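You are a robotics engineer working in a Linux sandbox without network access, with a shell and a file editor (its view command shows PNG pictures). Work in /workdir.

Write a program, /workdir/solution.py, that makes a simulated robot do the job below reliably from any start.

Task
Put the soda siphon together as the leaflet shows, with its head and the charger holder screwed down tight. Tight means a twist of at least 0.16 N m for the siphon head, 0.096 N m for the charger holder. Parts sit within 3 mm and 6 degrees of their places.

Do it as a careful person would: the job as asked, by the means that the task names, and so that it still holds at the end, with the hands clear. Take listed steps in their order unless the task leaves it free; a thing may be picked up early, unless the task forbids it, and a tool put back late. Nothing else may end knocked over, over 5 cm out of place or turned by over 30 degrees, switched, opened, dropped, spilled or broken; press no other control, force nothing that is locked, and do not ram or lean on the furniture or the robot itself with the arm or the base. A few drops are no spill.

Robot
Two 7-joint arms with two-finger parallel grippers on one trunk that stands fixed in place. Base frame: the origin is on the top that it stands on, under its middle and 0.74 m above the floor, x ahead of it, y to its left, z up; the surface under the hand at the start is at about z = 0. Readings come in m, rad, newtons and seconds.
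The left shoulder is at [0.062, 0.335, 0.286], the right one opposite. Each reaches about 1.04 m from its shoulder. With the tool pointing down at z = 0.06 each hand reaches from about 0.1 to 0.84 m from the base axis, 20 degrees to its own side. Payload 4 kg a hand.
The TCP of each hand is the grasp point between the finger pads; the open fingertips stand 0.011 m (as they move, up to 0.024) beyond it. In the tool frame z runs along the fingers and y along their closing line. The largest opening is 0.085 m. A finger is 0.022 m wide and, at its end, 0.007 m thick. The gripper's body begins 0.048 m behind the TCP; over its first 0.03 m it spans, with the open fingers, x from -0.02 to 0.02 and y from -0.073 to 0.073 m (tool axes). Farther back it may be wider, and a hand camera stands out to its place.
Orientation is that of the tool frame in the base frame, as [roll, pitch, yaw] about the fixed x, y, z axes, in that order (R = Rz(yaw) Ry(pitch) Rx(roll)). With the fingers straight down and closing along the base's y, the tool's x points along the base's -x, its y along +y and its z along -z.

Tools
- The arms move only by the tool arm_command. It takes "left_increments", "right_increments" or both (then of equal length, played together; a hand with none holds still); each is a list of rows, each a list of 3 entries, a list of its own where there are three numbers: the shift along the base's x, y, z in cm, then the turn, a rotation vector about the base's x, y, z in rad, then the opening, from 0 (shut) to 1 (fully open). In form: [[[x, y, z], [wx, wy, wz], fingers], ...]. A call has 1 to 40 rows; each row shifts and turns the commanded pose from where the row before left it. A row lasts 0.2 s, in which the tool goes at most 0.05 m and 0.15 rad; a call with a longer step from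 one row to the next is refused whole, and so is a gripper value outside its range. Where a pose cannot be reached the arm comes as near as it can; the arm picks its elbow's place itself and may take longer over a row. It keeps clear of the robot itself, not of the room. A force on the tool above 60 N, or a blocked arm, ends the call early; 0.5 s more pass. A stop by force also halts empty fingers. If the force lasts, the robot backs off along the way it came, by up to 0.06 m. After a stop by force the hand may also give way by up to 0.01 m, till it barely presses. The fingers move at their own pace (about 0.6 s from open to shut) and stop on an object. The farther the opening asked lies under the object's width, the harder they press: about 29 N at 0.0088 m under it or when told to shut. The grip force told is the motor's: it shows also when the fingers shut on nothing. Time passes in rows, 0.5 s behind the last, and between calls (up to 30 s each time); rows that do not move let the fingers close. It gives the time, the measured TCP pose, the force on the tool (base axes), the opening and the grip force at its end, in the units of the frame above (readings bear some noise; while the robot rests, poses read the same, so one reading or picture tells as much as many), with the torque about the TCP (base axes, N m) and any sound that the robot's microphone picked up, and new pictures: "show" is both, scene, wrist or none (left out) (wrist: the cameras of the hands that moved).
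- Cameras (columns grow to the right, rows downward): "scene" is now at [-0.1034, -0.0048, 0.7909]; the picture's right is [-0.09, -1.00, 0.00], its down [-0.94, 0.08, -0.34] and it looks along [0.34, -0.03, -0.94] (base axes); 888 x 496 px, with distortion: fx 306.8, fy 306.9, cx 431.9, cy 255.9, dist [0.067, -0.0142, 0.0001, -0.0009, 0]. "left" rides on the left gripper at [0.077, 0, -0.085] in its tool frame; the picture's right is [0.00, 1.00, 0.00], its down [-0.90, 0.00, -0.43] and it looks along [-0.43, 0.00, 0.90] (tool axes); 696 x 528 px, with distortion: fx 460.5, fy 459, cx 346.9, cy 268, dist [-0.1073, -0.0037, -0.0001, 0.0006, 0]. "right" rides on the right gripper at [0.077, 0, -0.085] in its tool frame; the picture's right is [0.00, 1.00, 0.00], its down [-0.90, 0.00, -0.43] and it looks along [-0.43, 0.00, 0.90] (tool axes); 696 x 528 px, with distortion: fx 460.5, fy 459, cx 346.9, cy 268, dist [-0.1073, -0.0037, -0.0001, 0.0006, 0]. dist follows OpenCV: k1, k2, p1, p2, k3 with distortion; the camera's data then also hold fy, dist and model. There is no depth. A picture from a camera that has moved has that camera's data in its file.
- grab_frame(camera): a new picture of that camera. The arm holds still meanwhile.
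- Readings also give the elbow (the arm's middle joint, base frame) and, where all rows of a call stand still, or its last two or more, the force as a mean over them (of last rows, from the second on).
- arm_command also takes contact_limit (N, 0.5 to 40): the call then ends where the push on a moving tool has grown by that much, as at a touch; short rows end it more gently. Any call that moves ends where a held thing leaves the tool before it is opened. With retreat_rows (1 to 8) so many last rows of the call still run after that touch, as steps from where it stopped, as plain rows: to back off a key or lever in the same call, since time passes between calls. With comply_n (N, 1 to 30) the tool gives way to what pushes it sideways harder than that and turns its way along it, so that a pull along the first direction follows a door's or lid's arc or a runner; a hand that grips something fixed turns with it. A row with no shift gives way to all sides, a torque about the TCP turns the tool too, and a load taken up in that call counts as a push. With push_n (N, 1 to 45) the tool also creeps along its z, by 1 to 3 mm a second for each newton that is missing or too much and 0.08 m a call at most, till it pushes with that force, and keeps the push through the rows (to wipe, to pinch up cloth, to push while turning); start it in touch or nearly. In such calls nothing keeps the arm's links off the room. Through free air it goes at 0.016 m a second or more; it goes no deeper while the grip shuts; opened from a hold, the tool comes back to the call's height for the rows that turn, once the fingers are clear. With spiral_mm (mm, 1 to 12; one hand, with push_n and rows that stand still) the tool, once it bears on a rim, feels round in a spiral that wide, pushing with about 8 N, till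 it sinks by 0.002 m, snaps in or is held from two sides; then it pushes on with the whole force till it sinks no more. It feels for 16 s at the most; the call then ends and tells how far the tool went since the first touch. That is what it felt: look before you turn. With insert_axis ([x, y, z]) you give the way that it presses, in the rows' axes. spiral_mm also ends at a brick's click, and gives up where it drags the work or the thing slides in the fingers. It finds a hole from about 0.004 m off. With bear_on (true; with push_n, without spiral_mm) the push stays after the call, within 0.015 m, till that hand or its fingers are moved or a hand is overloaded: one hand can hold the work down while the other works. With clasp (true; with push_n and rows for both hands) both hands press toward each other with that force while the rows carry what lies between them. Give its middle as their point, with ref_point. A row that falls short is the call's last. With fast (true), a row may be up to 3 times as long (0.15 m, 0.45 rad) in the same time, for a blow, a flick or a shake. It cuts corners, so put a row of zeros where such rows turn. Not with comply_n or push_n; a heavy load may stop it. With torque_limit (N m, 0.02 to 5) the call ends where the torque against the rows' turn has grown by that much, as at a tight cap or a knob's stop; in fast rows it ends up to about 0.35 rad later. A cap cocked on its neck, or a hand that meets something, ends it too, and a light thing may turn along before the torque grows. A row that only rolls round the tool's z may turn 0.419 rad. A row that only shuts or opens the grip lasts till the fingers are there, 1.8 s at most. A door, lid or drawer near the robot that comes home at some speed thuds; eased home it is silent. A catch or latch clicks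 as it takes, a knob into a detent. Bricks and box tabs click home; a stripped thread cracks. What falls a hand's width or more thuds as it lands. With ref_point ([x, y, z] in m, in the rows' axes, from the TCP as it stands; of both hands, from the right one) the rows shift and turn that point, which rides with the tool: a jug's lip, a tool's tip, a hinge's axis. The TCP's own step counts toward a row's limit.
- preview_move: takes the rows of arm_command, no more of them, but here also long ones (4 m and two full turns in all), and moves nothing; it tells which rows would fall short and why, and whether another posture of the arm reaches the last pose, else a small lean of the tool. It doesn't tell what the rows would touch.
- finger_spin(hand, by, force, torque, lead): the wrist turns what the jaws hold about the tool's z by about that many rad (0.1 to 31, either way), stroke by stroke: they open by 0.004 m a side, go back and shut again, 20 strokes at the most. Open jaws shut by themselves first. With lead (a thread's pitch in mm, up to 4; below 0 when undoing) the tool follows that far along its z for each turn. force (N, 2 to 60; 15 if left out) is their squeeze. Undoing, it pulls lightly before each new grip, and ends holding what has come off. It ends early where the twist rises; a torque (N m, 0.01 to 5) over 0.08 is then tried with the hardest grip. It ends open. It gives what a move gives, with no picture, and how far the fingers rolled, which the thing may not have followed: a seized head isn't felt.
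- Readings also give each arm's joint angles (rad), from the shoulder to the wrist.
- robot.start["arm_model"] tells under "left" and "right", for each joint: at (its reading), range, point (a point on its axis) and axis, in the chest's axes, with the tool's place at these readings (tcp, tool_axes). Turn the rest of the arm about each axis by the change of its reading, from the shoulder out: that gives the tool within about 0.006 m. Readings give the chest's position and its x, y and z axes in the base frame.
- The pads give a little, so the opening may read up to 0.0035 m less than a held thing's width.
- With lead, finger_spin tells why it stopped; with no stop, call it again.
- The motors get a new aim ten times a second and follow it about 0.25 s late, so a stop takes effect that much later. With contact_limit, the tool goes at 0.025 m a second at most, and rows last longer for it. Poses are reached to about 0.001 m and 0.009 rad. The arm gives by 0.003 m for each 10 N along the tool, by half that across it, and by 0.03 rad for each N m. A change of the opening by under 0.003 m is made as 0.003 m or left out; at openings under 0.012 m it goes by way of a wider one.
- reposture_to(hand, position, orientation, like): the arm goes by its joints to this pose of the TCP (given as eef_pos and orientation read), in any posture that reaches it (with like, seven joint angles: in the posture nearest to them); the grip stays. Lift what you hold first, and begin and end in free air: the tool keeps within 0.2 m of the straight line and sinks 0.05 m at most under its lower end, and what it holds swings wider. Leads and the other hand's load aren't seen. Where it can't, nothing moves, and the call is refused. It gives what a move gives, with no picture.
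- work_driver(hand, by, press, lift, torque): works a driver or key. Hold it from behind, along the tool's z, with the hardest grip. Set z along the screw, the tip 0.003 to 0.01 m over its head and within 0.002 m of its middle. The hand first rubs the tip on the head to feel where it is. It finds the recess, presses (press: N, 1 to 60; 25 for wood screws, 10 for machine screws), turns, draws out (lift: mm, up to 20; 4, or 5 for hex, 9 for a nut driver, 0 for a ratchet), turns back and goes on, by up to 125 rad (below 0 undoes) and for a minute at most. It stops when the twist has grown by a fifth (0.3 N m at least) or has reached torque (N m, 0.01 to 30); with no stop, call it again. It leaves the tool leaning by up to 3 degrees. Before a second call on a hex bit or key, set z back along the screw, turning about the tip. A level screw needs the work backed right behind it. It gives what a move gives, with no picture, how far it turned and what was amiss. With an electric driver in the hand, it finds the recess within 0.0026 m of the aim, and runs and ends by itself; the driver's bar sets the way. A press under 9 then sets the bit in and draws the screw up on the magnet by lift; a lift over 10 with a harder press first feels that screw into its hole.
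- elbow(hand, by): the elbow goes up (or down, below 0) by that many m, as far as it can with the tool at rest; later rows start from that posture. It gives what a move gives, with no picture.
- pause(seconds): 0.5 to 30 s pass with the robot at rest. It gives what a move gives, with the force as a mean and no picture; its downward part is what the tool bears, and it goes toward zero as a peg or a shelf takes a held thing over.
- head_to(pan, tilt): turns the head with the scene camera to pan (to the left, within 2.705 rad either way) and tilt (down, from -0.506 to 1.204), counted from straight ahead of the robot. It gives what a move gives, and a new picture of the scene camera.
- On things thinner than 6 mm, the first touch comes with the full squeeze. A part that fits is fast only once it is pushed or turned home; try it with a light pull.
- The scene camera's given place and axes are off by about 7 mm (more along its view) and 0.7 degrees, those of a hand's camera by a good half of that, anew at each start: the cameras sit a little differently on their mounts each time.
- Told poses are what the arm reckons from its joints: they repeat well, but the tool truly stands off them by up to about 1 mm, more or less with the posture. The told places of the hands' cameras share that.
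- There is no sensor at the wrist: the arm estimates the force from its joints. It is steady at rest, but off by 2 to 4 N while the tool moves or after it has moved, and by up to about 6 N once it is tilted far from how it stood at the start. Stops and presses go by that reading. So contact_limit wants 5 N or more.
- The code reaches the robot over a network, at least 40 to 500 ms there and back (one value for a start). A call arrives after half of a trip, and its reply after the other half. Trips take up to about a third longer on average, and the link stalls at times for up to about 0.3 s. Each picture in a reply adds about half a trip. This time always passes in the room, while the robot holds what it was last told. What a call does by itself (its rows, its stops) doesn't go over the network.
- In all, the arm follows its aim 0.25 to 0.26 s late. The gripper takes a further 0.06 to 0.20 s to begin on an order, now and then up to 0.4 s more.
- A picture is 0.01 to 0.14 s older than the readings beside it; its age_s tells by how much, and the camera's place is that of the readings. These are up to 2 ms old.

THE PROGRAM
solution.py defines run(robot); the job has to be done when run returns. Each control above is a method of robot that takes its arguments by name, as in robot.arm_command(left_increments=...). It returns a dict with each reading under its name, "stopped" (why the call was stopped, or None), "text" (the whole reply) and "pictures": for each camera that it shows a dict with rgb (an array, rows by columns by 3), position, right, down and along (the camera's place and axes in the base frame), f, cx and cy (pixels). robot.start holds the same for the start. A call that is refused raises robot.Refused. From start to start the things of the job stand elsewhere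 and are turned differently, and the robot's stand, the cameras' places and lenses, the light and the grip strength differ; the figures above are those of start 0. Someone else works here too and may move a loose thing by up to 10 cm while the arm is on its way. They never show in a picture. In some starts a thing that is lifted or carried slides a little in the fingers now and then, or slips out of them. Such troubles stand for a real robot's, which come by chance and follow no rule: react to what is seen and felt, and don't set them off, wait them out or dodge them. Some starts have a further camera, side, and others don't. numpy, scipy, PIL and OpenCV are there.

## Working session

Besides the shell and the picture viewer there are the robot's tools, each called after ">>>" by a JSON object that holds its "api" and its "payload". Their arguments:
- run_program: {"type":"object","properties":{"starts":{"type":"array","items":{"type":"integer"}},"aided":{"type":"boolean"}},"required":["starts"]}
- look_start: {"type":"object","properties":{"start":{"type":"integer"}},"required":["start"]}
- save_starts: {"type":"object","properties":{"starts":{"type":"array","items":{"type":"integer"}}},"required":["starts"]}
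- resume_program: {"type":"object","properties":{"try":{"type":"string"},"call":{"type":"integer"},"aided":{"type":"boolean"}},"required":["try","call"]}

Start 0 reads:
clock: 0.0
left_eef_pos: [0.5285, 0.4222, 0.3023]
left_orientation: [3.141, 0.0, -3.141]
left_contact_force: [0.0, 0.0, 0.0]
left_moment: [0.0, 0.0, 0.0]
left_opening: 0.0853
left_finger_force: 0.1
left_joint angles: [0.3, 0.482, 0.812, 1.37, -0.346, 1.435, -2.642]
left_elbow: [0.2518, 0.2781, 0.6569]
right_eef_pos: [0.4561, -0.0609, 0.3619]
right_orientation: [3.14, 0.002, 3.14]
right_contact_force: [0.0, 0.0, 0.0]
right_moment: [0.0, 0.0, 0.0]
right_opening: 0.0853
right_finger_force: 0.1
right_joint angles: [0.103, 0.545, -0.932, 1.154, 0.429, 1.634, 2.211]
right_elbow: [0.2729, -0.3158, 0.649]
chest position: [0.0001, -0.0, 0.2857]
chest axes: [[1.0, 0.0, 0.0], [0.0, 1.0, 0.0], [0.0, 0.0, 1.0]]
head pan, tilt: [-0.086, 1.225]
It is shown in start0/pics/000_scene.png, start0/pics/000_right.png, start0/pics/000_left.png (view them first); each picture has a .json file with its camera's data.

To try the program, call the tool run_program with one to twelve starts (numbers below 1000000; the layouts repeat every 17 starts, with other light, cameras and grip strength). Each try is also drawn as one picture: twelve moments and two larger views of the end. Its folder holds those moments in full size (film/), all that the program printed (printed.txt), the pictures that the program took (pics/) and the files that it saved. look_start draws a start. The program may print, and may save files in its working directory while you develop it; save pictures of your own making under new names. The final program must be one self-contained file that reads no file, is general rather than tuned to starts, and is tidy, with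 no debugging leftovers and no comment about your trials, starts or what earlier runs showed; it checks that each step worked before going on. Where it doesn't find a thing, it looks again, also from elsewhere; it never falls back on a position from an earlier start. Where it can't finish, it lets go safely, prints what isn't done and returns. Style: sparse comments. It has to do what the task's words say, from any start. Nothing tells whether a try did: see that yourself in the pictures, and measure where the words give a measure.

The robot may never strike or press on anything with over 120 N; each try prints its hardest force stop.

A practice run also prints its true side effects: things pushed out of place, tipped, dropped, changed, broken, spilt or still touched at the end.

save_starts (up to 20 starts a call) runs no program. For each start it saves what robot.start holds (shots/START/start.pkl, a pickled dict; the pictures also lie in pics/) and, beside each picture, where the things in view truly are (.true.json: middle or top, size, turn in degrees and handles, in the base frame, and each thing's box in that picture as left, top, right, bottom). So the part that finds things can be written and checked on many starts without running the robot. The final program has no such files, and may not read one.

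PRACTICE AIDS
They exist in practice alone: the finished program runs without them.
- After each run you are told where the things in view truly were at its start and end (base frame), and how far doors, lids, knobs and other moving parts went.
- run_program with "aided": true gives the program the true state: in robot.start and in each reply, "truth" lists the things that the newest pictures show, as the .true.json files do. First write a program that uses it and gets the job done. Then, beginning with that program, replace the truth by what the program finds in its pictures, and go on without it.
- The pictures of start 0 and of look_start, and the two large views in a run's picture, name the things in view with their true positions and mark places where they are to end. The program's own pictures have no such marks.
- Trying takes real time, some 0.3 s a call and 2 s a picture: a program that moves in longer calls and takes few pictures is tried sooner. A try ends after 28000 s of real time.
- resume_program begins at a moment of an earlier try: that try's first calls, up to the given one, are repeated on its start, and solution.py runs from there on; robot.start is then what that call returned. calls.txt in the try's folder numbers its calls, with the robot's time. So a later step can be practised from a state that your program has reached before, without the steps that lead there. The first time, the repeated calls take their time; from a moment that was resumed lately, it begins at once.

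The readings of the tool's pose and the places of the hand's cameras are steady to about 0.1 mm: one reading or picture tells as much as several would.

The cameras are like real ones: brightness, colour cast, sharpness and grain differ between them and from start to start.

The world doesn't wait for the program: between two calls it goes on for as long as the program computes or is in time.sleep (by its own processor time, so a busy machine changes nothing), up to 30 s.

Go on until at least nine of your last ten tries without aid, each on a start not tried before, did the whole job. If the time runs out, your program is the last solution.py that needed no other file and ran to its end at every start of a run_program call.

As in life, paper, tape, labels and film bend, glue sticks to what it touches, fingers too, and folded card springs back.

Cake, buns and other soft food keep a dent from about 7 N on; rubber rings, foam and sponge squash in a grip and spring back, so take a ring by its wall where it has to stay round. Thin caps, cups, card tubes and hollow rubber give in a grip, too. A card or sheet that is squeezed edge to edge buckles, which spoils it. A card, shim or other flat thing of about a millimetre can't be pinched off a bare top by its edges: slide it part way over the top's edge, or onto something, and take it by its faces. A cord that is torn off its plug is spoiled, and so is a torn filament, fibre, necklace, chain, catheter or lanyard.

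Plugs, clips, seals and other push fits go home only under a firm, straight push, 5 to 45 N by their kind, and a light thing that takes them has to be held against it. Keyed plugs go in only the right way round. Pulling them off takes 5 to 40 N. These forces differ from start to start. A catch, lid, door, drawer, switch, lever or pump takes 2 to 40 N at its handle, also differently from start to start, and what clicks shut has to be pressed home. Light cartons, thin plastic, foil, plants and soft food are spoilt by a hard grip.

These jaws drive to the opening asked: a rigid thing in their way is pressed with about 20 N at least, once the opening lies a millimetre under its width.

```bash
cd /workdir; ls -laR . | head -60; cat start0/pics/*.json; nproc; free -g; python3 -c "import cv2, scipy, numpy; print(cv2.__version__, scipy.__version__, numpy.__version__)"
```

```text
.:
total 16
drwxr-xr-x  4 agent agent 4096 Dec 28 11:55 .
drwxr-xr-x 22 root  root  4096 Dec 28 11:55 ..
drwxr-xr-x  2 agent agent 4096 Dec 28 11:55 pics
drwxr-xr-x  3 agent agent 4096 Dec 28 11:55 start0

./pics:
total 8
drwxr-xr-x 2 agent agent 4096 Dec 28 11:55 .
drwxr-xr-x 4 agent agent 4096 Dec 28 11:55 ..

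./start0:
total 12
drwxr-xr-x 3 agent agent 4096 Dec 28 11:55 .
drwxr-xr-x 4 agent agent 4096 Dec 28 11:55 ..
drwxr-xr-x 2 agent agent 4096 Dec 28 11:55 pics

./start0/pics:
total 1548
drwxr-xr-x 2 agent agent   4096 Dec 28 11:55 .
drwxr-xr-x 3 agent agent   4096 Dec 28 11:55 ..
-rw-r--r-- 1 agent agent    275 Jan  1  1970 000_left.json
-rw-r--r-- 1 agent agent 502185 Jan  1  1970 000_left.png
-rw-r--r-- 1 agent agent    275 Jan  1  1970 000_right.json
-rw-r--r-- 1 agent agent 366532 Jan  1  1970 000_right.png
-rw-r--r-- 1 agent agent    278 Jan  1  1970 000_scene.json
-rw-r--r-- 1 agent agent 691716 Jan  1  1970 000_scene.png
{"position": [0.4518, 0.4225, 0.3869], "right": [-0.0013, 1.0, 0.0002], "down": [0.9025, 0.0012, 0.4307], "along": [0.4307, 0.0008, -0.9025], "f": 460.5, "cx": 346.9, "cy": 268.0, "fy": 459.0, "dist": [-0.1073, -0.0037, -0.0001, 0.0006, 0], "model": "radial", "age_s": 0.079}{"position": [0.3792, -0.0611, 0.4464], "right": [0.0003, 1.0, 0.0007], "down": [0.9023, -0.0005, 0.4313], "along": [0.4313, 0.0005, -0.9023], "f": 460.5, "cx": 346.9, "cy": 268.0, "fy": 459.0, "dist": [-0.1073, -0.0037, -0.0001, 0.0006, 0], "model": "radial", "age_s": 0.08}{"position": [-0.1034, -0.0048, 0.7909], "right": [-0.0853, -0.9964, 0.0], "down": [-0.9374, 0.0802, -0.339], "along": [0.3377, -0.0289, -0.9408], "f": 306.8, "cx": 431.9, "cy": 255.9, "fy": 306.9, "dist": [0.067, -0.0142, 0.0001, -0.0009, 0], "model": "radial", "age_s": 0.079}2
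               total        used        free      shared  buff/cache   available
Mem:               3           0           3           0           0           3
Swap:              0           0           0
4.12.0 1.16.1 2.3.5
```

View /workdir/start0/pics/000_scene.png

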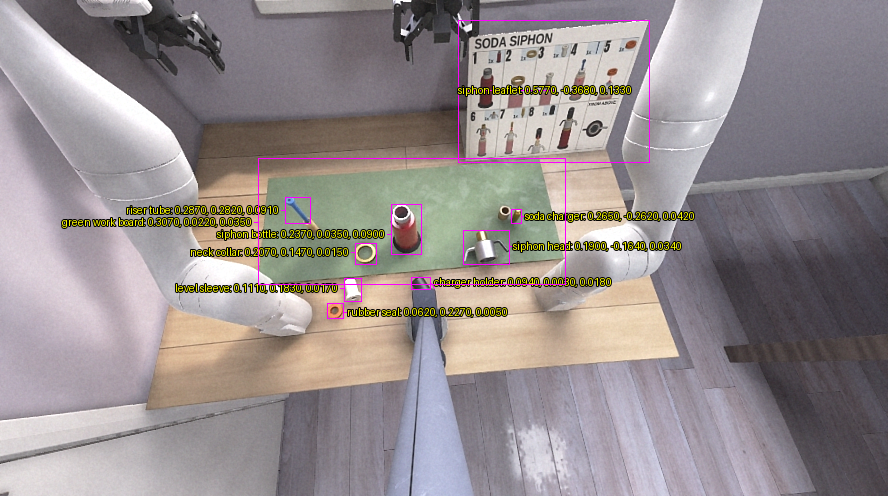

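View /workdir/start0/pics/000_right.png

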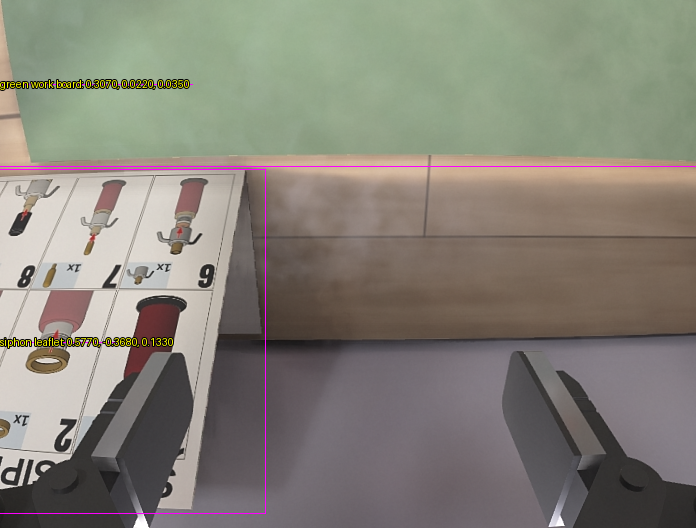

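View /workdir/start0/pics/000_left.png

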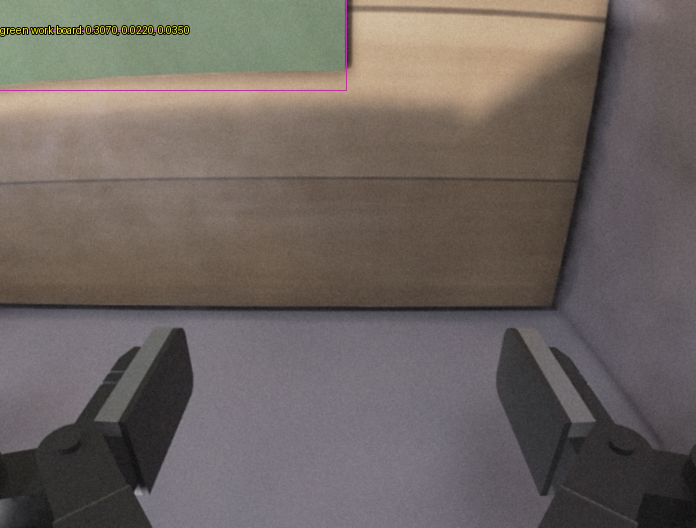

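>>> {"api": "save_starts", "payload": {"starts": [0,1,2,3,4,5,6,7,8,9,10,11,12,13,14,15,16]}}

```text
shots/0: start.pkl, pics/000_scene.true.json, pics/000_right.true.json, pics/000_left.true.json
shots/1: start.pkl, pics/000_scene.true.json, pics/000_right.true.json, pics/000_left.true.json
shots/2: start.pkl, pics/000_scene.true.json, pics/000_right.true.json, pics/000_left.true.json
shots/3: start.pkl, pics/000_scene.true.json, pics/000_right.true.json, pics/000_left.true.json, pics/000_side.true.json
shots/4: start.pkl, pics/000_scene.true.json, pics/000_right.true.json, pics/000_left.true.json, pics/000_side.true.json
shots/5: start.pkl, pics/000_scene.true.json, pics/000_right.true.json, pics/000_left.true.json
shots/6: start.pkl, pics/000_scene.true.json, pics/000_right.true.json, pics/000_left.true.json
shots/7: start.pkl, pics/000_scene.true.json, pics/000_right.true.json, pics/000_left.true.json
shots/8: start.pkl, pics/000_scene.true.json, pics/000_right.true.json, pics/000_left.true.json, pics/000_side.true.json
shots/9: start.pkl, pics/000_scene.true.json, pics/000_right.true.json, pics/000_left.true.json
shots/10: start.pkl, pics/000_scene.true.json, pics/000_right.true.json, pics/000_left.true.json
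shots/11: start.pkl, pics/000_scene.true.json, pics/000_right.true.json, pics/000_left.true.json, pics/000_side.true.json
shots/12: start.pkl, pics/000_scene.true.json, pics/000_right.true.json, pics/000_left.true.json
shots/13: start.pkl, pics/000_scene.true.json, pics/000_right.true.json, pics/000_left.true.json
shots/14: start.pkl, pics/000_scene.true.json, pics/000_right.true.json, pics/000_left.true.json
shots/15: start.pkl, pics/000_scene.true.json, pics/000_right.true.json, pics/000_left.true.json
shots/16: start.pkl, pics/000_scene.true.json, pics/000_right.true.json, pics/000_left.true.json, pics/000_side.true.json
```

>>> {"api": "look_start", "payload": {"start": 1}}

```text
clock: 0.0
left_eef_pos: [0.4014, 0.2234, 0.3018]
left_orientation: [-3.14, 0.004, 3.14]
left_contact_force: [0.0, 0.0, 0.0]
left_moment: [0.0, 0.0, 0.0]
left_opening: 0.0851
left_finger_force: 0.1
left_joint angles: [-0.658, 0.379, -1.304, 1.707, 0.375, 1.344, 2.428]
left_elbow: [0.173, 0.4299, 0.6789]
right_eef_pos: [0.4487, -0.1024, 0.3181]
right_orientation: [-3.141, 0.0, 3.138]
right_contact_force: [0.0, 0.0, 0.0]
right_moment: [0.0, 0.0, 0.0]
right_opening: 0.0851
right_finger_force: 0.0
right_joint angles: [0.258, 0.374, -0.4, 1.393, 0.143, 1.405, 2.482]
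right_elbow: [0.207, -0.297, 0.6791]
chest position: [0.0, -0.0001, 0.2858]
chest axes: [[1.0, -0.0004, 0.0], [0.0004, 1.0, 0.0], [0.0, 0.0, 1.0]]
head pan, tilt: [-0.023, 1.175]
pictures: runs/002_start1/pics/000_scene.png, runs/002_start1/pics/000_right.png, runs/002_start1/pics/000_left.png
```

```bash
cd /workdir; cat shots/0/pics/000_scene.true.json; echo; python3 -c "
import pickle
d=pickle.load(open('shots/0/start.pkl','rb'))
for k,v in d.items():
    if k=='pictures':
        for c,p in v.items(): print(c,{a:(b if a!='rgb' else b.shape) for a,b in p.items()})
    else: print(k,repr(v))
"
```

```text
{"time_s": 0.0, "things": [{"name": "siphon bottle", "centre": [0.237, 0.035, 0.09], "size": [0.076, 0.076, 0.162], "yaw": -127.0, "tilt": 0, "foot_top_z": [0.009, 0.171], "box": [391, 204, 421, 254]}, {"name": "neck collar", "centre": [0.207, 0.147, 0.015], "size": [0.054, 0.054, 0.011], "yaw": -90.0, "tilt": 0, "foot_top_z": [0.009, 0.02], "box": [355, 243, 376, 264]}, {"name": "level sleeve", "centre": [0.111, 0.183, 0.017], "size": [0.037, 0.037, 0.05], "yaw": -74.0, "tilt": 84, "foot_top_z": [-0.006, 0.04], "box": [344, 278, 361, 301]}, {"name": "riser tube", "centre": [0.287, 0.282, 0.091], "size": [0.018, 0.018, 0.164], "yaw": -90.0, "tilt": 0, "foot_top_z": [0.009, 0.173], "box": [285, 197, 310, 223]}, {"name": "rubber seal", "centre": [0.062, 0.227, 0.005], "size": [0.036, 0.036, 0.01], "yaw": -118.0, "tilt": 0, "foot_top_z": [0.0, 0.01], "box": [327, 303, 343, 318]}, {"name": "soda charger", "centre": [0.265, -0.262, 0.042], "size": [0.018, 0.018, 0.065], "yaw": -79.0, "tilt": 0, "foot_top_z": [0.009, 0.074], "box": [511, 209, 521, 223]}, {"name": "siphon head", "centre": [0.19, -0.164, 0.034], "size": [0.122, 0.052, 0.078], "yaw": 95.0, "tilt": 90, "foot_top_z":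 [-0.012, 0.08], "box": [463, 230, 509, 264]}, {"name": "charger holder", "centre": [0.094, 0.003, 0.018], "size": [0.036, 0.036, 0.062], "yaw": 118.0, "tilt": 90, "foot_top_z": [-0.004, 0.041], "box": [411, 277, 430, 289]}, {"name": "green work board", "centre": [0.307, 0.022, 0.035], "size": [0.8, 0.32, 0.069], "yaw": -90.0, "tilt": 0, "foot_top_z": [0.0, 0.069], "box": [258, 158, 565, 284]}, {"name": "siphon leaflet", "centre": [0.577, -0.368, 0.133], "size": [0.42, 0.193, 0.265], "yaw": -90.0, "tilt": 0, "foot_top_z": [0.0, 0.265], "box": [458, 20, 649, 162]}]}
stopped None
text 'clock: 0.0\nleft_eef_pos: [0.5285, 0.4222, 0.3023]\nleft_orientation: [3.141, 0.0, -3.141]\nleft_contact_force: [0.0, 0.0, 0.0]\nleft_moment: [0.0, 0.0, 0.0]\nleft_opening: 0.0853\nleft_finger_force: 0.1\nleft_joint angles: [0.3, 0.482, 0.812, 1.37, -0.346, 1.435, -2.642]\nleft_elbow: [0.2518, 0.2781, 0.6569]\nright_eef_pos: [0.4561, -0.0609, 0.3619]\nright_orientation: [3.14, 0.002, 3.14]\nright_contact_force: [0.0, 0.0, 0.0]\nright_moment: [0.0, 0.0, 0.0]\nright_opening: 0.0853\nright_finger_force: 0.1\nright_joint angles: [0.103, 0.545, -0.932, 1.154, 0.429, 1.634, 2.211]\nright_elbow: [0.2729, -0.3158, 0.649]\nchest position: [0.0001, -0.0, 0.2857]\nchest axes: [[1.0, 0.0, 0.0], [0.0, 1.0, 0.0], [0.0, 0.0, 1.0]]\nhead pan, tilt: [-0.086, 1.225]'
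clock 0.0
left_eef_pos [0.5285, 0.4222, 0.3023]
left_orientation [3.141, 0.0, -3.141]
left_contact_force [0.0, 0.0, 0.0]
left_moment [0.0, 0.0, 0.0]
left_opening 0.0853
left_finger_force 0.1
left_joint angles [0.3, 0.482, 0.812, 1.37, -0.346, 1.435, -2.642]
left_elbow [0.2518, 0.2781, 0.6569]
right_eef_pos [0.4561, -0.0609, 0.3619]
right_orientation [3.14, 0.002, 3.14]
right_contact_force [0.0, 0.0, 0.0]
right_moment [0.0, 0.0, 0.0]
right_opening 0.0853
right_finger_force 0.1
right_joint angles [0.103, 0.545, -0.932, 1.154, 0.429, 1.634, 2.211]
right_elbow [0.2729, -0.3158, 0.649]
chest position [0.0001, -0.0, 0.2857]
chest axes [[1.0, 0.0, 0.0], [0.0, 1.0, 0.0], [0.0, 0.0, 1.0]]
head pan, tilt [-0.086, 1.225]
scene {'position': array([-0.1034, -0.0048,  0.7909]), 'right': array([-0.0853, -0.9964,  0.    ]), 'down': array([-0.9374,  0.0802, -0.339 ]), 'along': array([ 0.3377, -0.0289, -0.9408]), 'f': 306.8, 'cx': 431.9, 'cy': 255.9, 'fy': 306.9, 'dist': array([ 0.067 , -0.0142,  0.0001, -0.0009,  0.    ]), 'model': 'radial', 'age_s': 0.079, 'rgb': (496, 888, 3)}
right {'position': array([ 0.3792, -0.0611,  0.4464]), 'right': array([3.e-04, 1.e+00, 7.e-04]), 'down': array([ 9.023e-01, -5.000e-04,  4.313e-01]), 'along': array([ 4.313e-01,  5.000e-04, -9.023e-01]), 'f': 460.5, 'cx': 346.9, 'cy': 268.0, 'fy': 459.0, 'dist': array([-1.073e-01, -3.700e-03, -1.000e-04,  6.000e-04,  0.000e+00]), 'model': 'radial', 'age_s': 0.08, 'rgb': (528, 696, 3)}
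left {'position': array([0.4518, 0.4225, 0.3869]), 'right': array([-1.3e-03,  1.0e+00,  2.0e-04]), 'down': array([0.9025, 0.0012, 0.4307]), 'along': array([ 4.307e-01,  8.000e-04, -9.025e-01]), 'f': 460.5, 'cx': 346.9, 'cy': 268.0, 'fy': 459.0, 'dist': array([-1.073e-01, -3.700e-03, -1.000e-04,  6.000e-04,  0.000e+00]), 'model': 'radial', 'age_s': 0.079, 'rgb': (528, 696, 3)}
arm_model {'left': {'at': [0.2995, 0.48171, 0.8114, 1.37008, -0.34575, 1.43414, -2.6419], 'range': [[-3.05433, 3.05433], [-2.19911, 2.19911], [-3.05433, 3.05433], [0.03491, 2.53073], [-3.05433, 3.05433], [-2.04204, 2.04204], [-3.05433, 3.05433]], 'point': [[0.06, 0.33, -0.1283], [0.0616, 0.3351, 0.0], [0.1566, 0.3125, 0.1865], [0.2523, 0.2783, 0.3708], [0.4361, 0.372, 0.3403], [0.5283, 0.4222, 0.3259], [0.5284, 0.4221, 0.1585]], 'axis': [[0.0, 0.0, -1.0], [0.295, 0.9555, 0.0], [0.4426, -0.1366, 0.8862], [-0.411, 0.8475, 0.3359], [0.8692, 0.4754, -0.1358], [-0.4798, 0.8774, 0.0003], [0.0002, 0.0004, -1.0]], 'slides': [False, False, False, False, False, False, False], 'tcp': [0.5284, 0.4222, 0.0164], 'tool_axes': [[-1.0, -0.0008, -0.0002], [-0.0008, 1.0, 0.0004], [0.0002, 0.0004, -1.0]]}, 'right': {'at': [0.10263, 0.54384, -0.93166, 1.15401, 0.42918, 1.63363, 2.21186], 'range': [[-3.05433, 3.05433], [-2.19911, 2.19911], [-3.05433, 3.05433], [0.03491, 2.53073], [-3.05433, 3.05433], [-2.04204, 2.04204], [-3.05433, 3.05433]], 'point': [[0.06, -0.33, -0.1283], [0.0606, -0.3353, 0.0], [0.1695, -0.3305, 0.1801], [0.273, -0.3161, 0.3628], [0.3928, -0.1461, 0.3788], [0.4559, -0.0613, 0.3856], [0.456, -0.061, 0.2181]], 'axis': [[0.0, 0.0, 1.0], [-0.1025, 0.9947, 0.0], [-0.5146, -0.053, -0.8558], [-0.7443, 0.523, 0.4152], [-0.5975, -0.7993, -0.0642], [-0.801, 0.5987, -0.0001], [-0.001, -0.0011, 1.0]], 'slides':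 [False, False, False, False, False, False, False], 'tcp': [0.4561, -0.0609, 0.0761], 'tool_axes': [[-1.0, 0.0009, -0.001], [0.0009, 1.0, 0.0011], [0.001, 0.0011, -1.0]]}}
```

View /workdir/runs/002_start1/pics/000_scene.png

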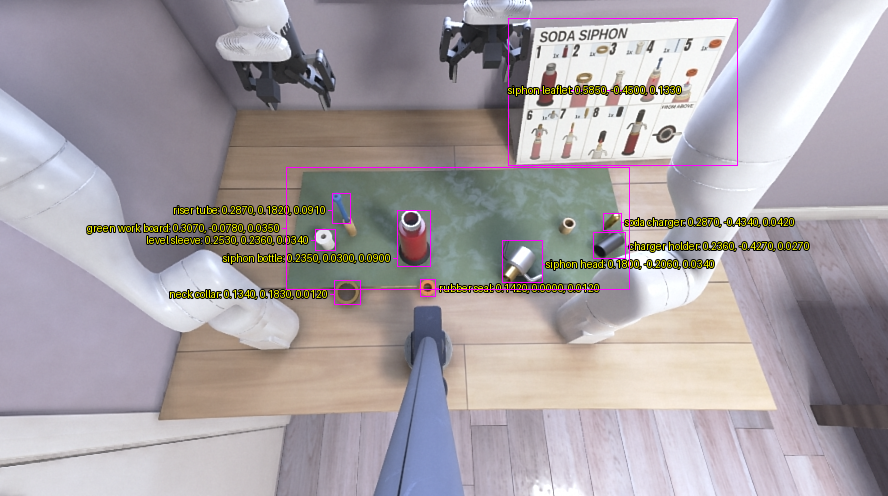

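```bash
cd /workdir; python3 -c "
import json,collections
T=collections.defaultdict(list)
for s in range(17):
    d=json.load(open(f'shots/{s}/pics/000_scene.true.json'))
    for t in d['things']: T[t['name']].append((s,t))
for n,l in T.items():
    print(n)
    for s,t in l: print('  ',s,t['centre'],t['size'],t['yaw'],t['tilt'],t['foot_top_z'],{k:v for k,v in t.items() if k not in('name','centre','size','yaw','tilt','foot_top_z','box')} or '')
"
python3 -c "
from PIL import Image
for g in range(3):
    W=Image.new('RGB',(888*2,496*3))
    for i in range(6):
        s=g*6+i
        if s>16: break
        W.paste(Image.open(f'/workdir/shots/{s}/pics/000_scene.png'),((i%2)*888,(i//2)*496))
    W.save(f'/workdir/pics/sheet{g}.png')
"; ls shots/3/pics
```

```text
siphon bottle
   0 [0.237, 0.035, 0.09] [0.076, 0.076, 0.162] -127.0 0 [0.009, 0.171] 
   1 [0.235, 0.03, 0.09] [0.076, 0.076, 0.162] -56.0 0 [0.009, 0.171] 
   2 [0.126, -0.187, 0.081] [0.076, 0.076, 0.162] 178.0 0 [0.0, 0.162] 
   3 [0.249, 0.017, 0.09] [0.076, 0.076, 0.162] 14.0 0 [0.009, 0.171] 
   4 [0.3, 0.028, 0.09] [0.076, 0.076, 0.162] -146.0 0 [0.009, 0.171] 
   5 [0.211, -0.356, 0.09] [0.076, 0.076, 0.162] 99.0 0 [0.009, 0.171] 
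   6 [0.24, 0.043, 0.09] [0.076, 0.076, 0.162] 167.0 0 [0.009, 0.171] 
   7 [0.174, 0.041, 0.087] [0.076, 0.076, 0.162] -140.0 12 [-0.003, 0.177] 
   8 [0.203, 0.223, 0.09] [0.076, 0.076, 0.162] 13.0 0 [0.009, 0.171] 
   9 [0.252, 0.042, 0.09] [0.076, 0.076, 0.162] -40.0 0 [0.009, 0.171] 
   10 [0.305, 0.067, 0.09] [0.076, 0.076, 0.162] 149.0 0 [0.009, 0.171] 
   11 [0.113, -0.061, 0.081] [0.076, 0.076, 0.162] 34.0 0 [0.0, 0.162] 
   12 [0.07, -0.196, 0.081] [0.076, 0.076, 0.162] 47.0 0 [0.0, 0.162] 
   13 [0.101, -0.23, 0.085] [0.076, 0.076, 0.162] -87.0 7 [0.0, 0.171] 
   14 [0.16, -0.046, 0.085] [0.076, 0.076, 0.162] -87.0 8 [0.0, 0.171] 
   15 [0.246, -0.112, 0.09] [0.076, 0.076, 0.162] -57.0 0 [0.009, 0.171] 
   16 [0.224, 0.182, 0.09] [0.076, 0.076, 0.162] -21.0 0 [0.009, 0.171] 
neck collar
   0 [0.207, 0.147, 0.015] [0.054, 0.054, 0.011] -90.0 0 [0.009, 0.02] 
   1 [0.134, 0.183, 0.012] [0.054, 0.054, 0.011] -91.0 13 [0.0, 0.023] 
   2 [0.288, 0.066, 0.015] [0.054, 0.054, 0.011] -130.0 0 [0.009, 0.02] 
   3 [0.091, 0.141, 0.006] [0.054, 0.054, 0.011] 98.0 0 [0.0, 0.011] 
   4 [0.286, 0.155, 0.015] [0.054, 0.054, 0.011] -88.0 0 [0.009, 0.02] 
   5 [0.227, -0.031, 0.015] [0.054, 0.054, 0.011] 71.0 0 [0.009, 0.02] 
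   6 [0.109, -0.156, 0.006] [0.054, 0.054, 0.011] -129.0 0 [0.0, 0.011] 
   7 [0.261, 0.375, 0.015] [0.054, 0.054, 0.011] -35.0 0 [0.009, 0.02] 
   8 [0.109, 0.006, 0.006] [0.054, 0.054, 0.011] -148.0 0 [0.0, 0.011] 
   9 [0.223, 0.207, 0.015] [0.054, 0.054, 0.011] 178.0 0 [0.009, 0.02] 
   10 [0.223, 0.251, 0.015] [0.054, 0.054, 0.011] -27.0 0 [0.009, 0.02] 
   11 [0.175, 0.265, 0.01] [0.054, 0.054, 0.011] -96.0 11 [-0.001, 0.021] 
   12 [0.099, 0.205, 0.006] [0.054, 0.054, 0.011] -176.0 0 [0.0, 0.011] 
   13 [0.199, 0.228, 0.015] [0.054, 0.054, 0.011] -56.0 0 [0.009, 0.02] 
   14 [0.259, -0.114, 0.015] [0.054, 0.054, 0.011] 67.0 0 [0.009, 0.02] 
   15 [0.228, 0.028, 0.015] [0.054, 0.054, 0.011] -49.0 0 [0.009, 0.02] 
   16 [0.232, 0.386, 0.015] [0.054, 0.054, 0.011] -159.0 0 [0.009, 0.02] 
level sleeve
   0 [0.111, 0.183, 0.017] [0.037, 0.037, 0.05] -74.0 84 [-0.006, 0.04] 
   1 [0.253, 0.236, 0.034] [0.037, 0.037, 0.05] 102.0 0 [0.009, 0.059] 
   2 [0.303, 0.28, 0.034] [0.037, 0.037, 0.05] 80.0 0 [0.009, 0.059] 
   3 [0.163, 0.244, 0.034] [0.037, 0.037, 0.05] 100.0 0 [0.009, 0.059] 
   4 [0.073, 0.168, 0.025] [0.037, 0.037, 0.05] 102.0 0 [0.0, 0.05] 
   5 [0.156, -0.199, 0.025] [0.037, 0.037, 0.05] -160.0 0 [0.0, 0.05] 
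   6 [0.214, -0.111, 0.034] [0.037, 0.037, 0.05] 155.0 0 [0.009, 0.059] 
   7 [0.305, 0.211, 0.034] [0.037, 0.037, 0.05] -8.0 0 [0.009, 0.059] 
   8 [0.179, 0.106, 0.034] [0.037, 0.037, 0.05] 59.0 0 [0.009, 0.059] 
   9 [0.117, 0.164, 0.016] [0.037, 0.037, 0.05] 86.0 84 [-0.013, 0.045] 
   10 [0.302, 0.343, 0.034] [0.037, 0.037, 0.05] 28.0 0 [0.009, 0.059] 
   11 [0.294, 0.424, 0.034] [0.037, 0.037, 0.05] -75.0 0 [0.009, 0.059] 
   12 [0.229, 0.261, 0.034] [0.037, 0.037, 0.05] 103.0 0 [0.009, 0.059] 
   13 [0.189, 0.306, 0.034] [0.037, 0.037, 0.05] 110.0 0 [0.009, 0.059] 
   14 [0.161, -0.126, 0.025] [0.037, 0.037, 0.05] 152.0 0 [0.0, 0.05] 
   15 [0.187, 0.123, 0.034] [0.037, 0.037, 0.05] -54.0 0 [0.009, 0.059] 
   16 [0.105, 0.092, 0.025] [0.037, 0.037, 0.05] 70.0 0 [0.0, 0.05] 
riser tube
   0 [0.287, 0.282, 0.091] [0.018, 0.018, 0.164] -90.0 0 [0.009, 0.173] 
   1 [0.287, 0.182, 0.091] [0.018, 0.018, 0.164] -90.0 0 [0.009, 0.173] 
   2 [0.337, 0.182, 0.091] [0.018, 0.018, 0.164] -90.0 0 [0.009, 0.173] 
   3 [0.287, 0.282, 0.091] [0.018, 0.018, 0.164] -90.0 0 [0.009, 0.173] 
   4 [0.337, 0.232, 0.091] [0.018, 0.018, 0.164] -90.0 0 [0.009, 0.173] 
   5 [0.337, 0.132, 0.091] [0.018, 0.018, 0.164] -90.0 0 [0.009, 0.173] 
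   6 [0.287, 0.182, 0.091] [0.018, 0.018, 0.164] -90.0 0 [0.009, 0.173] 
   7 [0.337, 0.282, 0.091] [0.018, 0.018, 0.164] -90.0 0 [0.009, 0.173] 
   8 [0.287, 0.232, 0.091] [0.018, 0.018, 0.164] -90.0 0 [0.009, 0.173] 
   9 [0.287, 0.382, 0.091] [0.018, 0.018, 0.164] -90.0 0 [0.009, 0.173] 
   10 [0.337, 0.232, 0.091] [0.018, 0.018, 0.164] -90.0 0 [0.009, 0.173] 
   11 [0.337, 0.332, 0.091] [0.018, 0.018, 0.164] -90.0 0 [0.009, 0.173] 
   12 [0.287, 0.282, 0.091] [0.018, 0.018, 0.164] -90.0 0 [0.009, 0.173] 
   13 [0.277, 0.203, 0.091] [0.018, 0.018, 0.164] -89.0 0 [0.009, 0.173] 
   14 [0.337, 0.132, 0.091] [0.018, 0.018, 0.164] -90.0 0 [0.009, 0.173] 
   15 [0.287, 0.182, 0.091] [0.018, 0.018, 0.164] -90.0 0 [0.009, 0.173] 
   16 [0.287, 0.282, 0.091] [0.018, 0.018, 0.164] -90.0 0 [0.009, 0.173] 
rubber seal
   0 [0.062, 0.227, 0.005] [0.036, 0.036, 0.01] -118.0 0 [0.0, 0.01] 
   1 [0.142, 0.0, 0.012] [0.036, 0.036, 0.01] -164.0 26 [-0.002, 0.026] 
   2 [0.188, 0.141, 0.011] [0.036, 0.036, 0.01] -150.0 20 [-0.002, 0.024] 
   3 [0.213, 0.16, 0.014] [0.036, 0.036, 0.01] 79.0 0 [0.009, 0.019] 
   4 [0.155, 0.095, 0.005] [0.036, 0.036, 0.01] -130.0 0 [0.0, 0.01] 
   5 [0.236, 0.146, 0.014] [0.036, 0.036, 0.01] 103.0 0 [0.009, 0.019] 
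   6 [0.098, 0.027, 0.005] [0.036, 0.036, 0.01] 22.0 0 [0.0, 0.01] 
   7 [0.218, 0.298, 0.014] [0.036, 0.036, 0.01] -73.0 0 [0.009, 0.019] 
   8 [0.166, 0.303, 0.014] [0.036, 0.036, 0.01] 92.0 0 [0.009, 0.019] 
   9 [0.24, 0.457, 0.014] [0.036, 0.036, 0.01] 76.0 0 [0.009, 0.019] 
   10 [0.168, 0.076, 0.005] [0.036, 0.036, 0.01] -65.0 0 [0.0, 0.01] 
   11 [0.229, 0.052, 0.014] [0.036, 0.036, 0.01] -29.0 0 [0.009, 0.019] 
   12 [0.219, 0.381, 0.014] [0.036, 0.036, 0.01] 5.0 0 [0.009, 0.019] 
   13 [0.252, -0.003, 0.014] [0.036, 0.036, 0.01] -11.0 0 [0.009, 0.019] 
   14 [0.217, 0.265, 0.014] [0.036, 0.036, 0.01] -121.0 0 [0.009, 0.019] 
   15 [0.204, 0.272, 0.014] [0.036, 0.036, 0.01] -132.0 0 [0.009, 0.019] 
   16 [0.221, 0.304, 0.014] [0.036, 0.036, 0.01] -22.0 0 [0.009, 0.019] 
soda charger
   0 [0.265, -0.262, 0.042] [0.018, 0.018, 0.065] -79.0 0 [0.009, 0.074] 
   1 [0.287, -0.434, 0.042] [0.018, 0.018, 0.065] 81.0 0 [0.009, 0.074] 
   2 [0.312, -0.388, 0.042] [0.018, 0.018, 0.065] -143.0 0 [0.009, 0.074] 
   3 [0.267, -0.315, 0.042] [0.018, 0.018, 0.065] -34.0 0 [0.009, 0.074] 
   4 [0.324, -0.148, 0.042] [0.018, 0.018, 0.065] -65.0 0 [0.009, 0.074] 
   5 [0.432, -0.387, 0.042] [0.018, 0.018, 0.065] -114.0 0 [0.009, 0.074] 
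   6 [0.367, -0.366, 0.042] [0.018, 0.018, 0.065] 93.0 0 [0.009, 0.074] 
   7 [0.398, -0.308, 0.042] [0.018, 0.018, 0.065] -32.0 0 [0.009, 0.074] 
   8 [0.374, -0.279, 0.042] [0.018, 0.018, 0.065] -167.0 0 [0.009, 0.074] 
   9 [0.286, -0.25, 0.042] [0.018, 0.018, 0.065] 33.0 0 [0.009, 0.074] 
   10 [0.321, -0.364, 0.042] [0.018, 0.018, 0.065] 127.0 0 [0.009, 0.074] 
   11 [0.317, 0.021, 0.042] [0.018, 0.018, 0.065] 82.0 0 [0.009, 0.074] 
   12 [0.348, -0.294, 0.042] [0.018, 0.018, 0.065] -118.0 0 [0.009, 0.074] 
   13 [0.293, -0.348, 0.042] [0.018, 0.018, 0.065] 29.0 0 [0.009, 0.074] 
   14 [0.325, -0.27, 0.042] [0.018, 0.018, 0.065] -23.0 0 [0.009, 0.074] 
   15 [0.336, -0.347, 0.042] [0.018, 0.018, 0.065] 104.0 0 [0.009, 0.074] 
   16 [0.296, -0.28, 0.042] [0.018, 0.018, 0.065] 144.0 0 [0.009, 0.074] 
siphon head
   0 [0.19, -0.164, 0.034] [0.122, 0.052, 0.078] 95.0 90 [-0.012, 0.08] 
   1 [0.18, -0.206, 0.034] [0.122, 0.052, 0.078] -131.0 90 [-0.012, 0.08] 
   2 [0.293, -0.297, 0.034] [0.122, 0.052, 0.078] 23.0 90 [-0.012, 0.08] 
   3 [0.12, -0.011, 0.025] [0.122, 0.052, 0.078] 117.0 90 [-0.021, 0.071] 
   4 [0.153, -0.083, 0.025] [0.122, 0.052, 0.078] -108.0 90 [-0.013, 0.062] 
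   5 [0.306, -0.27, 0.034] [0.122, 0.052, 0.078] -94.0 90 [-0.012, 0.08] 
   6 [0.224, -0.228, 0.034] [0.122, 0.052, 0.078] -134.0 90 [-0.012, 0.08] 
   7 [0.224, -0.102, 0.034] [0.122, 0.052, 0.078] 36.0 90 [-0.012, 0.08] 
   8 [0.099, -0.22, 0.025] [0.122, 0.052, 0.078] -93.0 111 [-0.038, 0.088] 
   9 [0.134, -0.042, 0.026] [0.122, 0.052, 0.078] 73.0 90 [-0.003, 0.054] 
   10 [0.164, -0.165, 0.025] [0.122, 0.052, 0.078] -155.0 94 [-0.025, 0.075] 
   11 [0.247, -0.329, 0.033] [0.122, 0.052, 0.078] -112.0 91 [-0.021, 0.087] 
   12 [0.171, 0.046, 0.034] [0.122, 0.052, 0.078] -38.0 90 [-0.012, 0.08] 
   13 [0.114, -0.003, 0.025] [0.122, 0.052, 0.078] -162.0 96 [-0.027, 0.078] 
   14 [0.167, -0.275, 0.025] [0.122, 0.052, 0.078] -124.0 104 [-0.034, 0.084] 
   15 [0.103, -0.104, 0.025] [0.122, 0.052, 0.078] -103.0 94 [-0.018, 0.068] 
   16 [0.183, -0.176, 0.034] [0.122, 0.052, 0.078] 10.0 90 [-0.012, 0.08] 
charger holder
   0 [0.094, 0.003, 0.018] [0.036, 0.036, 0.062] 118.0 90 [-0.004, 0.041] 
   1 [0.236, -0.427, 0.027] [0.036, 0.036, 0.062] -146.0 90 [0.005, 0.049] 
   2 [0.165, -0.087, 0.018] [0.036, 0.036, 0.062] -108.0 90 [0.0, 0.036] 
   3 [0.218, -0.14, 0.027] [0.036, 0.036, 0.062] 94.0 90 [0.009, 0.045] 
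   4 [0.277, -0.289, 0.027] [0.036, 0.036, 0.062] 113.0 90 [0.009, 0.045] 
   5 [0.265, -0.483, 0.027] [0.036, 0.036, 0.062] -84.0 90 [0.003, 0.051] 
   6 [0.248, -0.454, 0.027] [0.036, 0.036, 0.062] 56.0 90 [0.002, 0.053] 
   7 [0.223, -0.356, 0.027] [0.036, 0.036, 0.062] -136.0 90 [0.003, 0.051] 
   8 [0.216, -0.161, 0.027] [0.036, 0.036, 0.062] 69.0 90 [0.009, 0.045] 
   9 [0.162, 0.091, 0.027] [0.036, 0.036, 0.062] -102.0 90 [0.009, 0.045] 
   10 [0.161, -0.077, 0.018] [0.036, 0.036, 0.062] -14.0 90 [0.0, 0.036] 
   11 [0.14, -0.142, 0.018] [0.036, 0.036, 0.062] -49.0 90 [-0.001, 0.037] 
   12 [0.257, -0.343, 0.027] [0.036, 0.036, 0.062] -60.0 90 [0.009, 0.045] 
   13 [0.222, -0.426, 0.027] [0.036, 0.036, 0.062] -9.0 90 [0.002, 0.052] 
   14 [0.313, -0.322, 0.027] [0.036, 0.036, 0.062] -7.0 90 [0.005, 0.05] 
   15 [0.212, -0.221, 0.027] [0.036, 0.036, 0.062] 145.0 90 [0.009, 0.045] 
   16 [0.145, -0.047, 0.026] [0.036, 0.036, 0.062] 96.0 88 [0.003, 0.049] 
green work board
   0 [0.307, 0.022, 0.035] [0.8, 0.32, 0.069] -90.0 0 [0.0, 0.069] 
   1 [0.307, -0.078, 0.035] [0.8, 0.32, 0.069] -90.0 0 [0.0, 0.069] 
   2 [0.357, -0.078, 0.035] [0.8, 0.32, 0.069] -90.0 0 [0.0, 0.069] 
   3 [0.307, 0.022, 0.035] [0.8, 0.32, 0.069] -90.0 0 [0.0, 0.069] 
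   4 [0.357, -0.028, 0.035] [0.8, 0.32, 0.069] -90.0 0 [0.0, 0.069] 
   5 [0.357, -0.128, 0.035] [0.8, 0.32, 0.069] -90.0 0 [0.0, 0.069] 
   6 [0.307, -0.078, 0.035] [0.8, 0.32, 0.069] -90.0 0 [0.0, 0.069] 
   7 [0.357, 0.022, 0.035] [0.8, 0.32, 0.069] -90.0 0 [0.0, 0.069] 
   8 [0.307, -0.028, 0.035] [0.8, 0.32, 0.069] -90.0 0 [0.0, 0.069] 
   9 [0.307, 0.122, 0.035] [0.8, 0.32, 0.069] -90.0 0 [0.0, 0.069] 
   10 [0.357, -0.028, 0.035] [0.8, 0.32, 0.069] -90.0 0 [0.0, 0.069] 
   11 [0.357, 0.072, 0.035] [0.8, 0.32, 0.069] -90.0 0 [0.0, 0.069] 
   12 [0.307, 0.022, 0.035] [0.8, 0.32, 0.069] -90.0 0 [0.0, 0.069] 
   13 [0.301, -0.057, 0.035] [0.8, 0.32, 0.069] -89.0 0 [0.0, 0.069] 
   14 [0.357, -0.128, 0.035] [0.8, 0.32, 0.069] -90.0 0 [0.0, 0.069] 
   15 [0.307, -0.078, 0.035] [0.8, 0.32, 0.069] -90.0 0 [0.0, 0.069] 
   16 [0.307, 0.022, 0.035] [0.8, 0.32, 0.069] -90.0 0 [0.0, 0.069] 
siphon leaflet
   0 [0.577, -0.368, 0.133] [0.42, 0.193, 0.265] -90.0 0 [0.0, 0.265] 
   1 [0.585, -0.45, 0.133] [0.42, 0.193, 0.265] -89.0 0 [0.0, 0.265] 
   2 [0.633, -0.433, 0.133] [0.42, 0.193, 0.265] -92.0 0 [0.0, 0.265] 
   5 [0.637, -0.51, 0.133] [0.42, 0.193, 0.265] -90.0 0 [0.0, 0.265] 
   7 [0.634, -0.255, 0.133] [0.42, 0.193, 0.265] -91.0 0 [0.0, 0.265] 
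   9 [0.585, -0.234, 0.133] [0.42, 0.193, 0.265] -90.0 0 [0.0, 0.265] 
   11 [0.627, -0.318, 0.133] [0.42, 0.193, 0.265] -90.0 0 [0.0, 0.265] 
   13 [0.577, -0.441, 0.133] [0.42, 0.193, 0.265] -90.0 0 [0.0, 0.265] 
   14 [0.634, -0.504, 0.133] [0.42, 0.193, 0.265] -89.0 0 [0.0, 0.265] 
000_left.json
000_left.png
000_left.true.json
000_right.json
000_right.png
000_right.true.json
000_scene.json
000_scene.png
000_scene.true.json
000_side.json
000_side.png
000_side.true.json
```

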